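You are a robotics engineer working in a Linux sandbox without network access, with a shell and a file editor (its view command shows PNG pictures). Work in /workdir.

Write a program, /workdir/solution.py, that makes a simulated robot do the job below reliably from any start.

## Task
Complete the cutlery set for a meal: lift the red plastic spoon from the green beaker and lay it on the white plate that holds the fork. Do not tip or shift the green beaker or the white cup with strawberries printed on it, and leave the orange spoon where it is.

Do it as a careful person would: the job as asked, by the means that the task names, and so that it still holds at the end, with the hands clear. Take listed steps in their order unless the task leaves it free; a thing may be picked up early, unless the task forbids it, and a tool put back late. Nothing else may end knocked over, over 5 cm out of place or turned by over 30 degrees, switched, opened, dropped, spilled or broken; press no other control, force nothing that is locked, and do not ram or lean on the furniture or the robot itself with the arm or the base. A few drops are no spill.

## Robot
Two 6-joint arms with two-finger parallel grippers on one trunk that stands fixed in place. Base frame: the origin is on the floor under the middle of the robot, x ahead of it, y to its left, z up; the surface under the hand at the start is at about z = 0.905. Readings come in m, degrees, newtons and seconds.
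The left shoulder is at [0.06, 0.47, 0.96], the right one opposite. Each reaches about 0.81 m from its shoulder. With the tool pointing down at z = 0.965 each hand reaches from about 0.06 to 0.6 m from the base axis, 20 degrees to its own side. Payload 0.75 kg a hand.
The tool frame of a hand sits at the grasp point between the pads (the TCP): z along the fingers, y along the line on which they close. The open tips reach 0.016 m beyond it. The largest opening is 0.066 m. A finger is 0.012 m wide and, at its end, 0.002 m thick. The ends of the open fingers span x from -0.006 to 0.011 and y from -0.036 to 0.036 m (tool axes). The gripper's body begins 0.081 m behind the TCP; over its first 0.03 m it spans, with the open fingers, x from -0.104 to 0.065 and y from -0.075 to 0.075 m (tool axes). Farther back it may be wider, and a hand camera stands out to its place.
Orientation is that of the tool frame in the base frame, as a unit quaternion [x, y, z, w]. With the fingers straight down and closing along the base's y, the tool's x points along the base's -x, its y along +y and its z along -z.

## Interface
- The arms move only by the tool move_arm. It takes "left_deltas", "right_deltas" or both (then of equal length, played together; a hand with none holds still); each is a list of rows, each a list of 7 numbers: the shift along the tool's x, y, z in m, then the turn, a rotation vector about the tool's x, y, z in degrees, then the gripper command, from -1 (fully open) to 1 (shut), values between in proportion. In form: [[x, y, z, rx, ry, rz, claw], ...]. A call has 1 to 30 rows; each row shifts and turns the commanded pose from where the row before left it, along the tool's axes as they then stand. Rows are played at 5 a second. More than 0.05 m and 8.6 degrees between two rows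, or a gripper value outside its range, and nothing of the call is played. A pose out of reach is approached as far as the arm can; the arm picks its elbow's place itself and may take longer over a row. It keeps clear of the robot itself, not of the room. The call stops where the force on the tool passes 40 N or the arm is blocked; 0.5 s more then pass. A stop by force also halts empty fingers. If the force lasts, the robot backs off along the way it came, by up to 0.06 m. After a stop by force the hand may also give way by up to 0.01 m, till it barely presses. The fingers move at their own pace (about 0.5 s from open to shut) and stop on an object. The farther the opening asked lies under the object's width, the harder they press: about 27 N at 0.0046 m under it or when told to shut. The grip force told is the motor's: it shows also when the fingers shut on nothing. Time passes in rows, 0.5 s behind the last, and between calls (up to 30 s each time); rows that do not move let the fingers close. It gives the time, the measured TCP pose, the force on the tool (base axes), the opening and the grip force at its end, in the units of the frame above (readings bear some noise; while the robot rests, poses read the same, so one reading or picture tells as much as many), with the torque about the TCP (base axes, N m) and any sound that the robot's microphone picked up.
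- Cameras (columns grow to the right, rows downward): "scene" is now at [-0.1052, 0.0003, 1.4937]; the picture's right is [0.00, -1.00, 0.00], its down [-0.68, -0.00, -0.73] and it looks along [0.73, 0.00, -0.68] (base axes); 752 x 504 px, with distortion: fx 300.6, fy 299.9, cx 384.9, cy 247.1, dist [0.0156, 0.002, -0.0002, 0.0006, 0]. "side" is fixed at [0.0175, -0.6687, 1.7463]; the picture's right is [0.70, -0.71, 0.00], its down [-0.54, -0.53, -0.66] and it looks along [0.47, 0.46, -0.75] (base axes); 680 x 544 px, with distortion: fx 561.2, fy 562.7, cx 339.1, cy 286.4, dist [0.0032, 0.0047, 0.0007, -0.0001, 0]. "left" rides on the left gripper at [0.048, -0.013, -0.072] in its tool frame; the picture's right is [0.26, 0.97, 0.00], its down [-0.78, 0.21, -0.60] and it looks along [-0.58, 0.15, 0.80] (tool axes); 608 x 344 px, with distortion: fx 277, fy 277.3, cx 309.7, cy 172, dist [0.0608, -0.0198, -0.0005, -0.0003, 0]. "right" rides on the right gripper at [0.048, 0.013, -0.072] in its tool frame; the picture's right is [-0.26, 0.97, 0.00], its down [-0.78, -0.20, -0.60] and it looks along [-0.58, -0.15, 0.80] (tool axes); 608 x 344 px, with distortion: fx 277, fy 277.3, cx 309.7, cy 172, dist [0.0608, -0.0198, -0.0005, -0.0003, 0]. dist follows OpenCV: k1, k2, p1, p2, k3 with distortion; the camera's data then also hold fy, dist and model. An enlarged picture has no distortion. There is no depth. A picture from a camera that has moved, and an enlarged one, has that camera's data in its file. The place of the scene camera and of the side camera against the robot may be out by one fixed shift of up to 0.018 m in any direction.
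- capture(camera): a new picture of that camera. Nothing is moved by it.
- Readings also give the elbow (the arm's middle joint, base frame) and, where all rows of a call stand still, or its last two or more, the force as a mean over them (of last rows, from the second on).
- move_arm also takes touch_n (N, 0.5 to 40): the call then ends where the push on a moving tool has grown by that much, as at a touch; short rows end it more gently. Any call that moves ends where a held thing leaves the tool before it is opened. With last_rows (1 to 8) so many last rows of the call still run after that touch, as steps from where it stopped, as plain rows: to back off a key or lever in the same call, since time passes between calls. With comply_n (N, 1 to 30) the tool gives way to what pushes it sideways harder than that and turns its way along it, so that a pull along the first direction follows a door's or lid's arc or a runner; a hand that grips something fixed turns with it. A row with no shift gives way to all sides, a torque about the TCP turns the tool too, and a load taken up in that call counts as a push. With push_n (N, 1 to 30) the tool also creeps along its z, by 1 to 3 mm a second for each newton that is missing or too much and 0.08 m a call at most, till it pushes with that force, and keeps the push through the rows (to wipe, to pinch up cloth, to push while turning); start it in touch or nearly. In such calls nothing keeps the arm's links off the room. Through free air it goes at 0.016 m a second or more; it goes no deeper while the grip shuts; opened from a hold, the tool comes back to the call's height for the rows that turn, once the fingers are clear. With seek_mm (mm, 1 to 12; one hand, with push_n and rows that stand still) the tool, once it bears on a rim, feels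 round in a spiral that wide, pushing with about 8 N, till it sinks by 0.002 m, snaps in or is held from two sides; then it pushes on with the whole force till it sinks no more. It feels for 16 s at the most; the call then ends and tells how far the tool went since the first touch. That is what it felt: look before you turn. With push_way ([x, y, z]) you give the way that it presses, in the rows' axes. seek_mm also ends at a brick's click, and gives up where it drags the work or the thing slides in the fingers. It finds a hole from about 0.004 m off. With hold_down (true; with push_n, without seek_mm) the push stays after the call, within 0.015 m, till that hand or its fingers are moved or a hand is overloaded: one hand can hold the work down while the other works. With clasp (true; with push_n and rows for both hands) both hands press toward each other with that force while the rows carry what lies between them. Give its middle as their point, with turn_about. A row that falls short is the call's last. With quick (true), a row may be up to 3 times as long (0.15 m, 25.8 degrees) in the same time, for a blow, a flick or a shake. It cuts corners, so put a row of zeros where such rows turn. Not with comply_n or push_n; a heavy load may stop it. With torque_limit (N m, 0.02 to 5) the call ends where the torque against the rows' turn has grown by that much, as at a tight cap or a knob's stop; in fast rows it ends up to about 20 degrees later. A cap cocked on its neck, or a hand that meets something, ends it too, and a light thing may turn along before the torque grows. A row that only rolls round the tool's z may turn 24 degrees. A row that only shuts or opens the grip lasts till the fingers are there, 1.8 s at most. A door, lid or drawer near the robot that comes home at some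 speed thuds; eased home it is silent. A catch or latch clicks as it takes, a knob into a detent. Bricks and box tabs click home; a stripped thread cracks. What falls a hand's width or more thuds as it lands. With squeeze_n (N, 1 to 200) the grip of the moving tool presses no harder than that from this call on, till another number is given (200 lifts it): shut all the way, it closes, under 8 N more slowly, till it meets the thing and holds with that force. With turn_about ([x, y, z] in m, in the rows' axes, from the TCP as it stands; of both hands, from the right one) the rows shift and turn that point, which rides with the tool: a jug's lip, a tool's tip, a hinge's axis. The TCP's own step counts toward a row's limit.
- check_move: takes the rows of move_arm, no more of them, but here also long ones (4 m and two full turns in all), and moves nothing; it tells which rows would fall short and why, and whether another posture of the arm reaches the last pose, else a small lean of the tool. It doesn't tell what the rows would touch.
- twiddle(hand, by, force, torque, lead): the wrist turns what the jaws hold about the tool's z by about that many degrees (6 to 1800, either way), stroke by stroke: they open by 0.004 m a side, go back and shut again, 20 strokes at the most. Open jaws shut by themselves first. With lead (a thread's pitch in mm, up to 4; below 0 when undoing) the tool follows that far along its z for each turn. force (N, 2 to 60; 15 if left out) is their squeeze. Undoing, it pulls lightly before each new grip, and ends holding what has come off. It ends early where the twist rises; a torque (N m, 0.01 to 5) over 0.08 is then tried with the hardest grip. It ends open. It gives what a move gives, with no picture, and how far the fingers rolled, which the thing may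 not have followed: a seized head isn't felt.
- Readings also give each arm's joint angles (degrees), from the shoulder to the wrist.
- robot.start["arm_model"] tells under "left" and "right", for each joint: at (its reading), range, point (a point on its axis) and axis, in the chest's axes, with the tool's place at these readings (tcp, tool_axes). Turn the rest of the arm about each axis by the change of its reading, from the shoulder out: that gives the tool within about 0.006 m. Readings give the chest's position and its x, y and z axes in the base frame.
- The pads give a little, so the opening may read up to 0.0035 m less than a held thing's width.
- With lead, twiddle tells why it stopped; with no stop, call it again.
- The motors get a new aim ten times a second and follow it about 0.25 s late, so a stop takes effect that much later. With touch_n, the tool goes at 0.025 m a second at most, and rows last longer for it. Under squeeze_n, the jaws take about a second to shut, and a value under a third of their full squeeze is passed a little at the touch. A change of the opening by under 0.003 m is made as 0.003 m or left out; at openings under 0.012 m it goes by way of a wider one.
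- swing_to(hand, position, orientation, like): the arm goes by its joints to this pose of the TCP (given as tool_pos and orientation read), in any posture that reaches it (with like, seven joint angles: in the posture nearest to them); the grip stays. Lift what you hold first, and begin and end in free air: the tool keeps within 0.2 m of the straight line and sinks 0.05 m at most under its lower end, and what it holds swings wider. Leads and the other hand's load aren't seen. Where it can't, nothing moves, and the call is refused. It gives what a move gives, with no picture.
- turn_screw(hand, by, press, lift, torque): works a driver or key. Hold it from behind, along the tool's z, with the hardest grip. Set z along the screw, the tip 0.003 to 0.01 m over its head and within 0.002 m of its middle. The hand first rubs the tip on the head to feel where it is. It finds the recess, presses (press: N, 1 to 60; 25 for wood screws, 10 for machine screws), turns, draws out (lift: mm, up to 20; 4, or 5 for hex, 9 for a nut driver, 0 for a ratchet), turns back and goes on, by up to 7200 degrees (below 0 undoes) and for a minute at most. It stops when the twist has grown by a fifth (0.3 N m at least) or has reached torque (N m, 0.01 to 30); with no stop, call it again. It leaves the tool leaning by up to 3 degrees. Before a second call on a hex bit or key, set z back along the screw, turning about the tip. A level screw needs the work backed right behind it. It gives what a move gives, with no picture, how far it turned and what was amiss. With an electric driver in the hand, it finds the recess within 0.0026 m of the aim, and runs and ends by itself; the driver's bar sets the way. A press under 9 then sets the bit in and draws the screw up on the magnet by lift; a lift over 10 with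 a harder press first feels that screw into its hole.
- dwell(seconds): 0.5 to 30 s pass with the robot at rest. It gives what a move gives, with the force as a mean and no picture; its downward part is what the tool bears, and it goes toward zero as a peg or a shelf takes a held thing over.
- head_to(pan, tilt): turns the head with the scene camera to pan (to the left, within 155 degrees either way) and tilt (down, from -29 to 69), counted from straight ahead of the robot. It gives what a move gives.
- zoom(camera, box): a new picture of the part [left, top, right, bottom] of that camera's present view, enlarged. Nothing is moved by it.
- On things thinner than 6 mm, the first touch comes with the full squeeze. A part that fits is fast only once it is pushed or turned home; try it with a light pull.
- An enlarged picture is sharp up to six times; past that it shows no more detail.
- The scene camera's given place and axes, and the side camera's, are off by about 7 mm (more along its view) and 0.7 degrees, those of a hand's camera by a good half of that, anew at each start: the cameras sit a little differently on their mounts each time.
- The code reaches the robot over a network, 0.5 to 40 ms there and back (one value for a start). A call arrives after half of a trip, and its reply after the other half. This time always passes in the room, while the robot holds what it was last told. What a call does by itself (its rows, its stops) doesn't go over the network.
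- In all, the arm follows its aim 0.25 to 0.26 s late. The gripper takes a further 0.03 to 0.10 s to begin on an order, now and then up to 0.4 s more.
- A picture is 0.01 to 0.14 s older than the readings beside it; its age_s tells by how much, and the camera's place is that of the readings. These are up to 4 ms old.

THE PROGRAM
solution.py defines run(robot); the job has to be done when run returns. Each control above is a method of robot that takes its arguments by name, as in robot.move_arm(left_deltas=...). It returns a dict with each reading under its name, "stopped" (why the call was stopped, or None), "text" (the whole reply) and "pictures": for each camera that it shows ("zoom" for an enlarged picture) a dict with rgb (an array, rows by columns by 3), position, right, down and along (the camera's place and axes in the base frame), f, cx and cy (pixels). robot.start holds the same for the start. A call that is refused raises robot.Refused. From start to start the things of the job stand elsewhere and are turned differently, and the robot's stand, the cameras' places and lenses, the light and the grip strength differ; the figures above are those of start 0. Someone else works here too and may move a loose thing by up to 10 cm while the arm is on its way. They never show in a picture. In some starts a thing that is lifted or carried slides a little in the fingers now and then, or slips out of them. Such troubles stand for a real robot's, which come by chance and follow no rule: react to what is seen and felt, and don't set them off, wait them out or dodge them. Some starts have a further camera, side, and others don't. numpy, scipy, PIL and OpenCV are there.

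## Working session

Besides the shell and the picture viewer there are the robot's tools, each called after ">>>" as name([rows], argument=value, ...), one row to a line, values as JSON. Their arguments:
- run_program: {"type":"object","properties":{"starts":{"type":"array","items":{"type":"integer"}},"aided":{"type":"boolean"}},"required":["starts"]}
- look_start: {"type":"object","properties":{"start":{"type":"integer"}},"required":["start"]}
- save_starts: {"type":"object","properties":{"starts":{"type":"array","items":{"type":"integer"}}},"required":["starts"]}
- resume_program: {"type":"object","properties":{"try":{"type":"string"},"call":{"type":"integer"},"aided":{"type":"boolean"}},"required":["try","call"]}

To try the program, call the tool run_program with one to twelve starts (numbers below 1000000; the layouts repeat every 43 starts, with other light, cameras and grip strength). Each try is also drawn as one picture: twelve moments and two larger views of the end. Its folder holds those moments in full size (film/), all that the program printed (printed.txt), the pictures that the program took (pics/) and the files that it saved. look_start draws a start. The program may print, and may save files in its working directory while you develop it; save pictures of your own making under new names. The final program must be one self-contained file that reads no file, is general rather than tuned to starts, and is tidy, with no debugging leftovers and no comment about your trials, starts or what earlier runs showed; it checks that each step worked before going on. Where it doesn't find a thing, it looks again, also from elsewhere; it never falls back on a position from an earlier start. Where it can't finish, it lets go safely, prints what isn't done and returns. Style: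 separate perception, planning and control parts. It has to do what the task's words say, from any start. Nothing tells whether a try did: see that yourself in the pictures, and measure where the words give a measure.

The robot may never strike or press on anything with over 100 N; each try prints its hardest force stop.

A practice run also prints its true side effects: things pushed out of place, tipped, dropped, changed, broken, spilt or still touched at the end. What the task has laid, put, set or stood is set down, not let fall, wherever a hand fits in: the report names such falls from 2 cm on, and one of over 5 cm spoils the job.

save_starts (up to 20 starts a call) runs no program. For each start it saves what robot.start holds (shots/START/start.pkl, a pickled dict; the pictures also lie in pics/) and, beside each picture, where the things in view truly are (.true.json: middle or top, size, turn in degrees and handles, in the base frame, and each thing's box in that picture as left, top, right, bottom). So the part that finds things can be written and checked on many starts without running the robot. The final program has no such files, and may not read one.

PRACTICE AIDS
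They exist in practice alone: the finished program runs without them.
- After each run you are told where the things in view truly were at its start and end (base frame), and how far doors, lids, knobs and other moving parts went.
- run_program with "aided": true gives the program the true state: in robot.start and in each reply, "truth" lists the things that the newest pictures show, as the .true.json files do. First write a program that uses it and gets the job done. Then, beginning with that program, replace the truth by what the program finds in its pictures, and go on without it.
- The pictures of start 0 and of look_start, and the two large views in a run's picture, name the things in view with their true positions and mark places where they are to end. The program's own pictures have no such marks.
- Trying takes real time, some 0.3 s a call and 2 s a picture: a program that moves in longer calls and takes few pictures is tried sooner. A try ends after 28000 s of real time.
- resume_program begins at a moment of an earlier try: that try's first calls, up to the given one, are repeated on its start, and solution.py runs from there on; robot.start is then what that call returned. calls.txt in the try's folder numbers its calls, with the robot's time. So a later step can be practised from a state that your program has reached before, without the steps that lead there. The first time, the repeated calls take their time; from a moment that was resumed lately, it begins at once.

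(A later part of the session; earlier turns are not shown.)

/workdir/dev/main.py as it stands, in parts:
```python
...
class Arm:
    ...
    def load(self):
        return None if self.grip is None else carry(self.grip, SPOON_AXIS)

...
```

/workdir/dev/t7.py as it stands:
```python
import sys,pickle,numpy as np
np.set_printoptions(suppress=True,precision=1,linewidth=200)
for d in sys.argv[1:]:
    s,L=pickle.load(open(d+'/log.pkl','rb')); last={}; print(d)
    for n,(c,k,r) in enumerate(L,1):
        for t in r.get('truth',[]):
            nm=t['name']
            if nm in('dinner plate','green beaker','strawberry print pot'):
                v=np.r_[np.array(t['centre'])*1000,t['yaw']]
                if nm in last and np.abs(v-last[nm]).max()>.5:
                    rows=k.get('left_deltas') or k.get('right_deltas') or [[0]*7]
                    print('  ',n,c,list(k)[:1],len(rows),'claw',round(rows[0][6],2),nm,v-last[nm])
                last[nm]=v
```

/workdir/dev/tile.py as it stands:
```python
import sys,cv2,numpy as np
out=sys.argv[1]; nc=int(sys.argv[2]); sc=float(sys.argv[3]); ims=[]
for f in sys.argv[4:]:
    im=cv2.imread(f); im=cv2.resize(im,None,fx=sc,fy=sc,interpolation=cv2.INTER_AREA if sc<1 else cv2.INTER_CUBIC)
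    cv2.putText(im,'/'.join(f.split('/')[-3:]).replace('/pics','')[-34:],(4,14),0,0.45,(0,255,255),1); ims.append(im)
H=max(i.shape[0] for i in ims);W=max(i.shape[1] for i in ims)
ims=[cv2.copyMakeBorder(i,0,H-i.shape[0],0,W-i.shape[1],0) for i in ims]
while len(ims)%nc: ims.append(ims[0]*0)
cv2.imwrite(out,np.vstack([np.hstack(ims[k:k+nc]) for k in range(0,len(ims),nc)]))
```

>>> run_program(starts=[170,201,202,203,204,229], aided=true)

```text
start 170: the program ran to its end; ended at 147 s after 96 calls; force stops 1, the hardest at 40 N; side effects: baby spoon was dropped, not set down; picture: runs/012_start170/film.png
truly, at the start (base frame, m): baby spoon middle [0.587, -0.124, 0.993], turned 43.0 degrees; dinner plate middle [0.61, 0.2, 0.914], turned 90.0 degrees; green beaker middle [0.562, -0.097, 0.948], turned 43.0 degrees; strawberry print pot middle [0.582, -0.266, 0.955], turned 105.0 degrees; used green bowl middle [0.34, -0.81, 0.936], turned 130.0 degrees; fork middle [0.574, 0.248, 0.919], turned 89.0 degrees; blender speed dial middle [0.27, -0.947, 0.99], turned to 0.0 degrees (shut 0.0, open 120.0); used side plate middle [0.09, -0.85, 0.914], turned 130.0 degrees; dishwasher power button middle [0.212, -0.69, 0.771], slid to -0.0 (shut 0.0, open 0.002); dishwasher program dial middle [0.152, -0.681, 0.777], turned to 0.0 degrees (shut 0.0, open 240.0); blender jug middle [0.245, -1.04, 1.158], turned -180.0 degrees; blender middle [0.27, -1.04, 0.98], turned -180.0 degrees
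truly, at the end (base frame, m): baby spoon middle [0.668, 0.075, 0.908], turned 120.0 degrees; dinner plate middle [0.61, 0.2, 0.914], turned 90.0 degrees; green beaker middle [0.562, -0.097, 0.948], turned 44.0 degrees; strawberry print pot middle [0.582, -0.266, 0.955], turned 105.0 degrees; used green bowl middle [0.34, -0.81, 0.936], turned 130.0 degrees; fork middle [0.574, 0.248, 0.919], turned 89.0 degrees; baby spoon middle [0.609, -0.258, 0.977], turned 105.0 degrees; dishwasher power button middle [0.212, -0.69, 0.771], slid to -0.0 (shut 0.0, open 0.002); dishwasher program dial middle [0.152, -0.681, 0.777], turned to 0.0 degrees (shut 0.0, open 240.0)
truly, parts that move: blender speed dial turns from 0 (shut) to 120 (open) degrees: 0 at the start, 0 to 0 on the way, 0 at the end; dishwasher power button slides from 0 (shut) to 2 (open) mm: -0 at the start, -0 to -0 on the way, -0 at the end; dishwasher program dial turns from 0 (shut) to 240 (open) degrees: 0 at the start, 0 to 0 on the way, 0 at the end; inner bench cabinet drawer slides from 0 (shut) to 380 (open) mm: 0 at the start, 0 to 0 on the way, 0 at the end; thermometer power button slides from 0 (shut) to 3 (open) mm: -0 at the start, -0 to -0 on the way, -0 at the end; dial turns from 0 (shut) to 355 (open) degrees: 0 at the start, 0 to 0 on the way, 0 at the end; top end bench drawer slides from 0 (shut) to 380 (open) mm: 0 at the start, 0 to 0 on the way, 0 at the end
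The left arm was stopped: made-up slip
Setback: the left hand does not hold the spoon
Setback: no hand can reach the red spoon safely
Setback: no hand can reach the red spoon safely
Setback: the left hand does not see the spoon where it should be
The left arm was stopped: stopped in row 5 (left hand): the force on the tool passed its limit at 40 N (the readings are from after the stop); the commanded pose is now the measured one
Setback: no hand can reach the red spoon safely
Setback: the left hand does not see the spoon where it should be
Setback: the left hand does not see the spoon where it should be
Setback: no hand can reach the red spoon safely
Setback: no hand can reach the red spoon safely
Not done: the red spoon has not been laid on the plate.

start 201: the program ran to its end; ended at 67 s after 56 calls; force stops 0; side effects: baby spoon was dropped, not set down; picture: runs/012_start201/film.png
truly, at the start (base frame, m): baby spoon middle [0.513, -0.046, 0.993], turned 129.0 degrees; dinner plate middle [0.56, 0.2, 0.914], turned 90.0 degrees; green beaker middle [0.484, -0.07, 0.948], turned 129.0 degrees; strawberry print pot middle [0.618, -0.135, 0.955], turned 84.0 degrees; used green bowl middle [0.29, -0.81, 0.936], turned 130.0 degrees; blender speed dial middle [0.22, -0.947, 0.99], turned to 0.0 degrees (shut 0.0, open 120.0); fork middle [0.524, 0.248, 0.919], turned 89.0 degrees; dishwasher power button middle [0.162, -0.69, 0.771], slid to -0.0 (shut 0.0, open 0.002); used side plate middle [0.04, -0.85, 0.914], turned 130.0 degrees; blender middle [0.22, -1.04, 0.98], turned -180.0 degrees; dishwasher program dial middle [0.102, -0.681, 0.777], turned to 0.0 degrees (shut 0.0, open 240.0); batter jug middle [0.757, -0.6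, 0.965], turned -100.0 degrees; measuring jug middle [0.743, -0.82, 0.975], turned 150.0 degrees
truly, at the end (base frame, m): baby spoon middle [0.571, 0.0, 0.907], turned -23.0 degrees; dinner plate middle [0.56, 0.2, 0.914], turned 90.0 degrees; green beaker middle [0.469, -0.074, 0.948], turned 144.0 degrees; strawberry print pot middle [0.618, -0.135, 0.955], turned 84.0 degrees; used green bowl middle [0.29, -0.81, 0.936], turned 130.0 degrees; fork middle [0.524, 0.248, 0.919], turned 89.0 degrees; dishwasher power button middle [0.162, -0.69, 0.771], slid to -0.0 (shut 0.0, open 0.002); dishwasher program dial middle [0.102, -0.681, 0.777], turned to 0.0 degrees (shut 0.0, open 240.0)
truly, parts that move: blender speed dial turns from 0 (shut) to 120 (open) degrees: 0 at the start, 0 to 0 on the way, 0 at the end; dishwasher power button slides from 0 (shut) to 2 (open) mm: -0 at the start, -0 to -0 on the way, -0 at the end; dishwasher program dial turns from 0 (shut) to 240 (open) degrees: 0 at the start, 0 to 0 on the way, 0 at the end; thermometer power button slides from 0 (shut) to 3 (open) mm: -0 at the start, -0 to -0 on the way, -0 at the end
The left arm was stopped: made-up slip
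Setback: the left hand does not hold the spoon
Setback: no hand can reach the red spoon safely
Setback: no hand can reach the red spoon safely
Setback: no hand can reach the red spoon safely
Setback: no hand can reach the red spoon safely
Setback: no hand can reach the red spoon safely
Setback: no hand can reach the red spoon safely
Setback: no hand can reach the red spoon safely
Setback: no hand can reach the red spoon safely
Not done: the red spoon has not been laid on the plate.

start 202: the program ran to its end; ended at 87 s after 73 calls; force stops 0; side effects: none; picture: runs/012_start202/film.png
truly, at the start (base frame, m): baby spoon middle [0.486, -0.013, 0.993], turned 153.0 degrees; dinner plate middle [0.56, 0.2, 0.914], turned 90.0 degrees; green beaker middle [0.469, -0.046, 0.948], turned 153.0 degrees; strawberry print pot middle [0.587, -0.315, 0.955], turned -138.0 degrees; fork middle [0.524, 0.248, 0.919], turned 89.0 degrees; baby spoon middle [0.568, -0.294, 0.977], turned -138.0 degrees; green sponge middle [0.732, 0.223, 0.92]; probe thermometer middle [0.726, 0.3, 0.913], turned -174.0 degrees; thermometer power button middle [0.717, 0.386, 0.924], slid to -0.0 (shut 0.0, open 0.003)
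truly, at the end (base frame, m): baby spoon middle [0.565, 0.187, 0.913], turned -91.0 degrees; dinner plate middle [0.561, 0.199, 0.914], turned 89.0 degrees; green beaker middle [0.469, -0.046, 0.948], turned 153.0 degrees; strawberry print pot middle [0.587, -0.315, 0.955], turned -138.0 degrees; baby spoon middle [0.568, -0.294, 0.977], turned -138.0 degrees; fork middle [0.526, 0.248, 0.919], turned 88.0 degrees; used green bowl middle [0.29, -0.81, 0.936], turned 130.0 degrees
truly, parts that move: thermometer power button slides from 0 (shut) to 3 (open) mm: -0 at the start, -0 to -0 on the way, -0 at the end; top end bench drawer slides from 0 (shut) to 380 (open) mm: 0 at the start, 0 to 0 on the way, 0 at the end; dial turns from 0 (shut) to 355 (open) degrees: 0 at the start, 0 to 0 on the way, 0 at the end
The left arm was stopped: made-up slip
Setback: the left hand does not hold the spoon
The red spoon lies on the plate.

start 203: the program ran to its end; ended at 60 s after 54 calls; force stops 0; side effects: none; picture: runs/012_start203/film.png
truly, at the start (base frame, m): baby spoon middle [0.645, -0.051, 0.993], turned 107.0 degrees; dinner plate middle [0.56, 0.15, 0.914], turned 90.0 degrees; green beaker middle [0.61, -0.062, 0.948], turned 107.0 degrees; strawberry print pot middle [0.474, -0.332, 0.955], turned -179.0 degrees; fork middle [0.524, 0.198, 0.919], turned 89.0 degrees; baby spoon middle [0.474, -0.304, 0.977], turned -179.0 degrees
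truly, at the end (base frame, m): baby spoon middle [0.688, 0.032, 0.907], turned -13.0 degrees; dinner plate middle [0.56, 0.15, 0.914], turned 90.0 degrees; green beaker middle [0.61, -0.063, 0.948], turned 109.0 degrees; strawberry print pot middle [0.474, -0.332, 0.955], turned -179.0 degrees; baby spoon middle [0.474, -0.304, 0.977], turned -179.0 degrees; fork middle [0.524, 0.198, 0.919], turned 89.0 degrees; used green bowl middle [0.29, -0.86, 0.936], turned 130.0 degrees
truly, parts that move: inner bench cabinet drawer slides from 0 (shut) to 380 (open) mm: 0 at the start, 0 to 0 on the way, 0 at the end
The right arm was stopped: made-up slip
Setback: the right hand does not hold the spoon
Setback: no hand can reach the red spoon safely
Setback: no hand can reach the red spoon safely
Setback: no hand can reach the red spoon safely
Setback: no hand can reach the red spoon safely
Setback: no hand can reach the red spoon safely
Setback: no hand can reach the red spoon safely
Setback: no hand can reach the red spoon safely
Setback: no hand can reach the red spoon safely
Not done: the red spoon has not been laid on the plate.

start 204: the program ran to its end; ended at 140 s after 102 calls; force stops 0; side effects: none; picture: runs/012_start204/film.png
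truly, at the start (base frame, m): baby spoon middle [0.495, -0.172, 0.993], turned -97.0 degrees; dinner plate middle [0.56, 0.2, 0.914], turned 90.0 degrees; green beaker middle [0.532, -0.177, 0.948], turned -97.0 degrees; strawberry print pot middle [0.521, -0.309, 0.955], turned 53.0 degrees; used green bowl middle [0.29, -0.81, 0.936], turned 130.0 degrees; blender speed dial middle [0.22, -0.947, 0.99], turned to 0.0 degrees (shut 0.0, open 120.0); fork middle [0.524, 0.248, 0.919], turned 89.0 degrees; blender jug middle [0.195, -1.04, 1.158], turned -180.0 degrees; dishwasher power button middle [0.162, -0.69, 0.771], slid to -0.0 (shut 0.0, open 0.002); blender middle [0.22, -1.04, 0.98], turned -180.0 degrees; used side plate middle [0.04, -0.85, 0.914], turned 130.0 degrees; dishwasher program dial middle [0.102, -0.681, 0.777], turned to 0.0 degrees (shut 0.0, open 240.0)
truly, at the end (base frame, m): baby spoon middle [0.562, 0.183, 0.913], turned 90.0 degrees; dinner plate middle [0.56, 0.2, 0.914], turned 90.0 degrees; green beaker middle [0.532, -0.177, 0.948], turned -97.0 degrees; strawberry print pot middle [0.521, -0.309, 0.955], turned 53.0 degrees; baby spoon middle [0.544, -0.326, 0.977], turned 53.0 degrees; fork middle [0.524, 0.248, 0.919], turned 89.0 degrees; used green bowl middle [0.29, -0.81, 0.936], turned 130.0 degrees; dishwasher power button middle [0.162, -0.69, 0.771], slid to -0.0 (shut 0.0, open 0.002); dishwasher program dial middle [0.102, -0.681, 0.777], turned to 0.0 degrees (shut 0.0, open 240.0)
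truly, parts that move: blender speed dial turns from 0 (shut) to 120 (open) degrees: 0 at the start, 0 to 0 on the way, 0 at the end; dishwasher power button slides from 0 (shut) to 2 (open) mm: -0 at the start, -0 to -0 on the way, -0 at the end; dishwasher program dial turns from 0 (shut) to 240 (open) degrees: 0 at the start, 0 to 0 on the way, 0 at the end; inner bench cabinet drawer slides from 0 (shut) to 380 (open) mm: 0 at the start, 0 to 0 on the way, 0 at the end; top end bench drawer slides from 0 (shut) to 380 (open) mm: 0 at the start, 0 to 0 on the way, 0 at the end; thermometer power button slides from 0 (shut) to 3 (open) mm: -0 at the start, -0 to -0 on the way, -0 at the end; dial turns from 0 (shut) to 355 (open) degrees: 0 at the start, 0 to 0 on the way, 0 at the end
The right arm was stopped: made-up slip
Setback: the right hand does not hold the spoon
The left arm was stopped: stopped in row 8 (left hand): the held thing left the tool; the commanded pose is now the measured one
Setback: the left hand does not hold the spoon
The red spoon lies on the plate.

start 229: the program ran to its end; ended at 102 s after 85 calls; force stops 0; side effects: none; picture: runs/012_start229/film.png
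truly, at the start (base frame, m): baby spoon middle [0.549, -0.067, 0.993], turned 55.0 degrees; dinner plate middle [0.56, 0.15, 0.914], turned 90.0 degrees; green beaker middle [0.519, -0.046, 0.948], turned 55.0 degrees; strawberry print pot middle [0.48, -0.212, 0.955], turned -162.0 degrees; used green bowl middle [0.29, -0.86, 0.936], turned 130.0 degrees; fork middle [0.524, 0.198, 0.919], turned 89.0 degrees; blender speed dial middle [0.22, -0.997, 0.99], turned to 0.0 degrees (shut 0.0, open 120.0); dishwasher power button middle [0.162, -0.74, 0.771], slid to -0.0 (shut 0.0, open 0.002); dishwasher program dial middle [0.102, -0.731, 0.777], turned to 0.0 degrees (shut 0.0, open 240.0); used side plate middle [0.04, -0.9, 0.914], turned 130.0 degrees; baby spoon middle [0.471, -0.185, 0.977], turned -162.0 degrees; blender jug middle [0.195, -1.09, 1.158], turned -180.0 degrees; blender middle [0.22, -1.09, 0.98], turned -180.0 degrees; batter jug middle [0.756, -0.65, 0.965], turned -100.0 degrees
truly, at the end (base frame, m): baby spoon middle [0.56, 0.145, 0.912], turned 90.0 degrees; dinner plate middle [0.561, 0.152, 0.914], turned 90.0 degrees; green beaker middle [0.519, -0.046, 0.948], turned 55.0 degrees; strawberry print pot middle [0.48, -0.212, 0.955], turned -162.0 degrees; baby spoon middle [0.471, -0.185, 0.977], turned -162.0 degrees; fork middle [0.526, 0.2, 0.919], turned 88.0 degrees; used green bowl middle [0.29, -0.86, 0.936], turned 130.0 degrees
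truly, parts that move: blender speed dial turns from 0 (shut) to 120 (open) degrees: 0 at the start, 0 to 0 on the way, 0 at the end; dishwasher power button slides from 0 (shut) to 2 (open) mm: -0 at the start, -0 to -0 on the way, -0 at the end; dishwasher program dial turns from 0 (shut) to 240 (open) degrees: 0 at the start, 0 to 0 on the way, 0 at the end; top end bench drawer slides from 0 (shut) to 380 (open) mm: 0 at the start, 0 to 0 on the way, 0 at the end; thermometer power button slides from 0 (shut) to 3 (open) mm: -0 at the start, -0 to -0 on the way, -0 at the end; dial turns from 0 (shut) to 355 (open) degrees: 0 at the start, 0 to 0 on the way, 0 at the end
The left arm was stopped: made-up slip
Setback: the left hand does not hold the spoon
The red spoon lies on the plate.
```

```bash
cd /workdir && for i in 201 204; do echo == $i; grep -v "settle\|fit" runs/012_start$i/notes.txt | cut -c1-125 | awk '!/survey/ || n++<3' ; done; echo == 170;  grep -v "settle" runs/012_start170/notes.txt | sed -n '/DROP/,$p' | cut -c1-125 | head -22; python3 dev/t7.py runs/012_start{201,202,229,203,170}
```

```text
== 201
[5 5s] survey rim spoon[539.3 -60.6 993. ] beaker[509.3 -84.5] cup[ 652. -150.] plate[591.  190.5]
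[7 15s] TAKE left x20 roll42 lean-12 flip1 skew0 cam [-4.2 -4.2  2. ]
[22 32s] shut l opening 2.3 force 32.2
[24 35s] check_grip l opening 2.3 pinch[20. -0. -0.] roll0 lean-12 skew-0
[27 40s] DROP at [ 550.4   27.1 1059.7]
[28 40s] SETBACK in check_grip the left hand does not hold the spoon
[28 40s] check_grip l opening 0.0 none
[28 40s] SETBACK in lay the left hand does not hold the spoon
[28 40s] lay done
[35 52s] survey floor spoon[602.7 -11.2 907.7] beaker[493.8 -88.4] cup[ 649. -150.] plate[591.  190.5]
[38 54s] survey floor spoon[602.6 -11.2 907.7] beaker[493.8 -88.4] cup[ 649. -150.] plate[591.  190.5]
[56 67s] truth [0.571, 0.0, 0.907] 179
[56 67s] END
== 204
[5 5s] survey rim spoon[ 491.  -158.7  992.9] beaker[ 527.  -162.7] cup[ 515.2 -293.5] plate[552.3 215. ]
[7 16s] TAKE right x50 roll0 lean36 flip1 skew0 cam [-1.2 -2.4 14. ]
[18 28s] shut r opening 12.9 force 22.9
[20 30s] check_grip r opening 12.9 pinch[50.7  0.3  0.2] roll-0 lean34 skew1
[22 41s] SOUND heard: thud
[23 42s] DROP at [ 475.1   -1.2 1158.2]
[24 42s] SETBACK in check_grip the right hand does not hold the spoon
[24 42s] check_grip r opening 0.0 none
[30 51s] survey floor spoon[483.9 113.8 925. ] beaker[ 526.7 -162.6] cup[ 515.2 -293.5] plate[552.4 215.1]
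[32 58s] TAKE left x-52 roll0 lean-12 flip1 skew-9 cam [-1.2 -2.4  0. ]
[45 70s] touch_down l None read z 0.9245 corrected [444.   74.  922.6]
[47 72s] shut l opening 24.4 force 22.5
[48 75s] STOP move_arm stopped in row 8 (left hand): the held thing left the tool; the commanded pose is now the measured one
[50 76s] SETBACK in check_grip the left hand does not hold the spoon
[50 76s] check_grip l opening 0.0 none
[57 87s] survey floor spoon[497.9 101.  924. ] beaker[ 526.7 -162.6] cup[ 515.2 -293.5] plate[552.4 215.2]
[59 94s] TAKE left x-52 roll0 lean-18 flip0 skew-9 cam [-1.2 -2.4  0. ]
[70 104s] touch_down l None read z 0.9224 corrected [445.2  64.  919. ]
[72 106s] shut l opening 24.8 force 22.3
[74 108s] check_grip l opening 24.8 pinch[-62.   -0.3   5.9] roll-0 lean-20 skew3
[76 113s] check_grip l opening 24.4 pinch[-62.8  -0.3   6.8] roll4 lean-26 skew2
[92 125s] touch_down l None read z 0.9280 corrected [486.5 199.5 925. ]
[94 127s] ease_off z 0.9289
[96 131s] lay done
[102 140s] truth [0.562, 0.183, 0.913] 0
[102 140s] truth [0.544, -0.326, 0.977] 66
[102 140s] END
== 170
[53 79s] DROP at [ 628.8   81.6 1095.1]
[54 79s]   fit15 r40 q [0.] [5] d [ 0. -0.  0.] [-0. -0. -0.]
[54 79s] SETBACK in check_grip the left hand does not hold the spoon
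[54 79s] check_grip l opening 0.0 none
[54 79s] SETBACK in lay the left hand does not hold the spoon
[54 79s] lay done
[60 89s] survey floor spoon[695.1  61.1 907.6] beaker[ 580.4 -111.8] cup[ 597.5 -282.3] plate[643.2 192.5]
[63 91s] survey floor spoon[695.1  61.1 907.6] beaker[ 580.1 -111.7] cup[ 597.5 -282.3] plate[643.2 192.5]
[66 93s] survey floor spoon[682.   60.4 907.5] beaker[ 568.1 -109.7] cup[ 582.5 -276.3] plate[624.  186.7]
[68 99s]   fit16 r99 q [37.] [145] d [-0.2 -5.5 12.9] [-0.1  3.7 -1.5]
[69 101s] STOP move_arm stopped in row 5 (left hand): the force on the tool passed its limit at 40 N (the readings are from a
[75 111s] survey floor spoon[695.2  61.1 907.6] beaker[ 580.4 -111.7] cup[ 597.5 -282.3] plate[643.2 192.5]
[78 113s] survey floor spoon[682.1  60.5 907.5] beaker[ 568.1 -109.7] cup[ 582.5 -276.3] plate[624.  186.7]
[80 119s]   fit17 r99 q [47.] [139] d [ 6.6 -7.6  5.8] [-2.3  3.6 -5.9]
[85 127s] survey floor spoon[682.1  60.5 907.5] beaker[ 568.1 -109.7] cup[ 582.5 -276.3] plate[624.  186.7]
[87 134s]   fit18 r99 q [47.] [144] d [ 0.2 -9.  15.7] [-3.2  4.  -1.6]
[93 145s] survey floor spoon[695.1  61.1 907.6] beaker[ 580.4 -111.8] cup[ 597.5 -282.3] plate[643.2 192.5]
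[96 147s] survey floor spoon[695.1  61.1 907.6] beaker[ 580.1 -111.7] cup[ 597.5 -282.3] plate[643.2 192.5]
[96 147s] truth [0.668, 0.075, 0.908] 0
[96 147s] truth [0.609, -0.258, 0.977] 66
[96 147s] END
runs/012_start201
   22 move_arm ['left_deltas'] 3 claw 1.0 green beaker [-15.  -4.   0.  15.]
runs/012_start202
   48 move_arm ['left_deltas'] 3 claw 0.39 dinner plate [ 1. -1.  0. -1.]
runs/012_start229
   57 move_arm ['left_deltas'] 1 claw -0.21 dinner plate [0. 0. 1. 0.]
   58 move_arm ['left_deltas'] 1 claw -0.21 dinner plate [-1.  1.  0.  1.]
   59 move_arm ['left_deltas'] 3 claw 0.39 dinner plate [ 2.  1.  0. -1.]
   61 move_arm ['left_deltas'] 9 claw 1.0 dinner plate [ 0.  0. -1.  0.]
runs/012_start203
   20 move_arm ['right_deltas'] 3 claw 0.39 green beaker [0. 0. 0. 1.]
   25 move_arm ['right_deltas'] 3 claw -0.21 green beaker [ 0. -1.  0.  1.]
runs/012_start170
   21 move_arm ['right_deltas'] 3 claw 1.0 green beaker [-1.  0.  0.  1.]
   22 move_arm ['right_deltas'] 8 claw 1.0 green beaker [1. 0. 0. 0.]
```

```bash
cd /workdir && sed -n 2,13p runs/012_start201/notes.txt | cut -c1-150; python3 dev/tile.py dev/m2.png 2 1 runs/012_start201/fit0{3,4}.jpg runs/012_start170/fit1{6,7}.jpg; python3 - <<'E'
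import pickle,numpy as np
s,L=pickle.load(open('/workdir/runs/012_start201/log.pkl','rb'))
for n in range(18,24):
    c,k,r=L[n-1]
    if c=='move_arm': print(n,r['left_tool_pos'],r['left_opening'],[ (t['centre'],t['yaw'],t['tilt']) for t in r['truth'] if t['name']=='baby spoon' and t['centre'][1]>-.1])
E
```

```text
[7 15s]   fit01 r99 q [100. 100.] [131, 53] d [ -2.9 -15.7  24.4] [ 1.1  0.6 -1.7]
[7 15s] TAKE left x20 roll42 lean-12 flip1 skew0 cam [-4.2 -4.2  2. ]
[8 18s] settle l q[ -51.   33.   56.   18.   50. -101.] miss[-2.  -0.3  0.7] lag[ 0.2 -0.1 -1.4 -0.2  0.5  0.4]
[9 19s] settle l q[-51.  37.  52.  17.  51. -99.] miss[-1.1  0.4 -0.9] lag[ 0.3  0.1 -1.8 -0.4  0.6  0.6]
[10 19s]   fit02 r45 q [100. 100.] [66, 24] d [-0.3  0.6  0.1] [ 0.1 -0.2 -0. ]
[11 21s] settle l q[-50.  40.  48.  16.  52. -98.] miss[0.1 1.9 0.3] lag[ 0.1  0.5 -2.4  0.1  0.8  0.2]
[12 21s]   fit03 r27 q [100. 100.] [68, 31] d [-0.4  0.7 -0.3] [-0.1 -0.1  0. ]
[17 27s] settle l q[-51.  44.  44.  16.  53. -98.] miss[-1.9  0.1 -1.9] lag[ 0.2 -2.9 -0.9  0.1  0.1  0.2]
[18 27s]   fit04 r21 q [100. 100.] [71, 45] d [-0.3  0.3 -0.4] [ 0.   0.  -0.1]
[20 30s] settle l q[-50.  45.  43.  16.  52. -98.] miss[-0.6 -0.4 -0.9] lag[ 0.2  0.4 -2.4  0.4  1.2  0.2]
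[22 32s] shut l opening 2.3 force 32.2
[24 35s]   fit05 r40 q [17.] [24] d [-0.   0.1 -0.6] [0.  1.8 0.2]
19 [0.5254, -0.028, 0.9994] 0.04 [([0.513, -0.046, 0.993], 129.0, 0)]
20 [0.5264, -0.0286, 0.9972] 0.04 [([0.513, -0.046, 0.993], 129.0, 0)]
21 [0.5276, -0.0278, 0.998] 0.02 [([0.513, -0.046, 0.993], 129.0, 0)]
22 [0.5281, -0.0273, 0.9983] 0.0023 [([0.514, -0.047, 0.995], 113.0, 49)]
23 [0.5228, -0.0217, 1.0707] 0.0023 [([0.509, -0.041, 1.069], 114.0, 43)]
```

View /workdir/dev/m2.png

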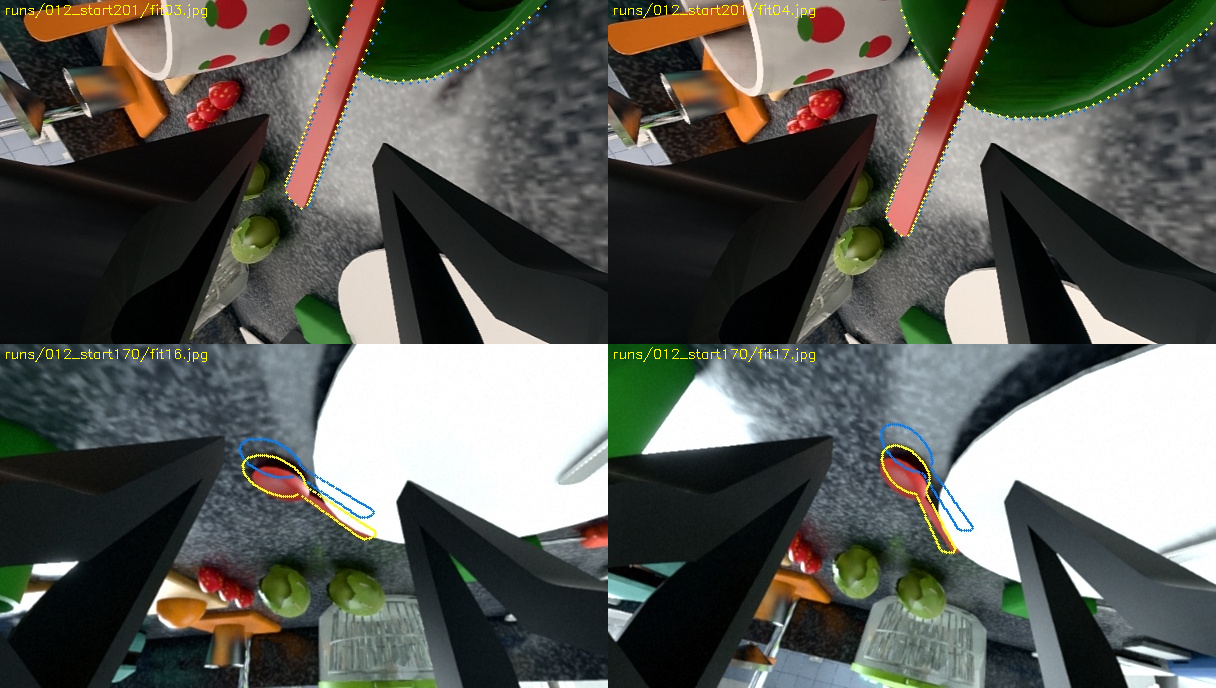

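```bash
cd /workdir && sed -n '/DROP/,$p' runs/012_start204/notes.txt | grep "fit" | cut -c1-110 | head -12; python3 dev/tile.py dev/m2.png 3 0.7 runs/012_start204/fit{08,10,11,14,15}.jpg runs/012_start229/fit10.jpg; python3 - <<'E'
import pickle,numpy as np
s,L=pickle.load(open('/workdir/runs/012_start204/log.pkl','rb'))
for n in [44,45,46,47,48,70,71,72,73]:
    c,k,r=L[n-1]
    if c=='move_arm': print(n,r['left_tool_pos'],r['left_opening'],[ (t['centre'],t['yaw'],t['tilt']) for t in r['truth'] if t['name']=='baby spoon' and t['centre'][1]>-.1])
E
```

```text
[24 42s]   fit07 r40 q [0.] [31] d [ 0.5 -0.2 -0.5] [ 0.3  4.  -0.4]
[32 58s]   fit08 r99 q [95.] [148] d [-8.6 14.5  2.7] [-0.9 -1.9 -2.1]
[35 61s]   fit09 r45 q [88.] [144] d [-0.8 -1.5 -2. ] [ 0.2 -0.4 -0.3]
[38 64s]   fit10 r27 q [85.] [145] d [ 0.2 -0.4 -0.2] [0.1 0.  0. ]
[50 76s]   fit11 r40 q [8.] [38] d [ 0.7 -0.2  0.4] [-0.  -0.4 -0. ]
[50 76s]   fit12 r40 q [14.] [35] d [ 0.8 -0.4  0.6] [-0.1  0.  -0. ]
[59 94s]   fit13 r99 q [88.] [153] d [  3.6 -17.1   5.9] [-1.6  2.  -3.9]
[63 98s]   fit14 r45 q [100.] [93] d [-0.5 -3.4 -0.3] [0.  0.1 0.1]
[65 99s]   fit15 r27 q [100.] [96] d [-0.5  0.5 -0.5] [-0.1  0.   0. ]
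[74 108s]   fit16 r40 q [100.] [66] d [-3.2  0.2 -0.4] [ 0.1  2.3 -2.7]
[74 108s]   fit17 r40 q [100.] [67] d [-3.2  0.4 -0.7] [  2.    1.4 -11.2]
[76 113s]   fit18 r40 q [100.] [67] d [ 0.1  0.1 -0.9] [-2.8  5.6 -0.4]
44 [0.4456, 0.0573, 0.9245] 0.0392 [([0.489, 0.1, 0.927], 135.0, 15)]
45 [0.4458, 0.0573, 0.9245] 0.0392 [([0.489, 0.1, 0.927], 135.0, 15)]
46 [0.4467, 0.0561, 0.9239] 0.0244 [([0.498, 0.093, 0.927], 125.0, 15)]
47 [0.4467, 0.0561, 0.9239] 0.0244 [([0.498, 0.093, 0.928], 125.0, 15)]
48 [0.4456, 0.0569, 0.9954] 0.0 [([0.503, 0.087, 0.926], 125.0, 15)]
70 [0.4477, 0.0477, 0.9224] 0.0389 [([0.503, 0.087, 0.926], 125.0, 15)]
71 [0.4475, 0.0478, 0.9217] 0.0248 [([0.512, 0.078, 0.925], 114.0, 14)]
72 [0.4475, 0.0477, 0.9217] 0.0248 [([0.512, 0.078, 0.925], 114.0, 14)]
73 [0.4477, 0.0486, 0.996] 0.0248 [([0.512, 0.078, 0.999], 114.0, 12)]
```

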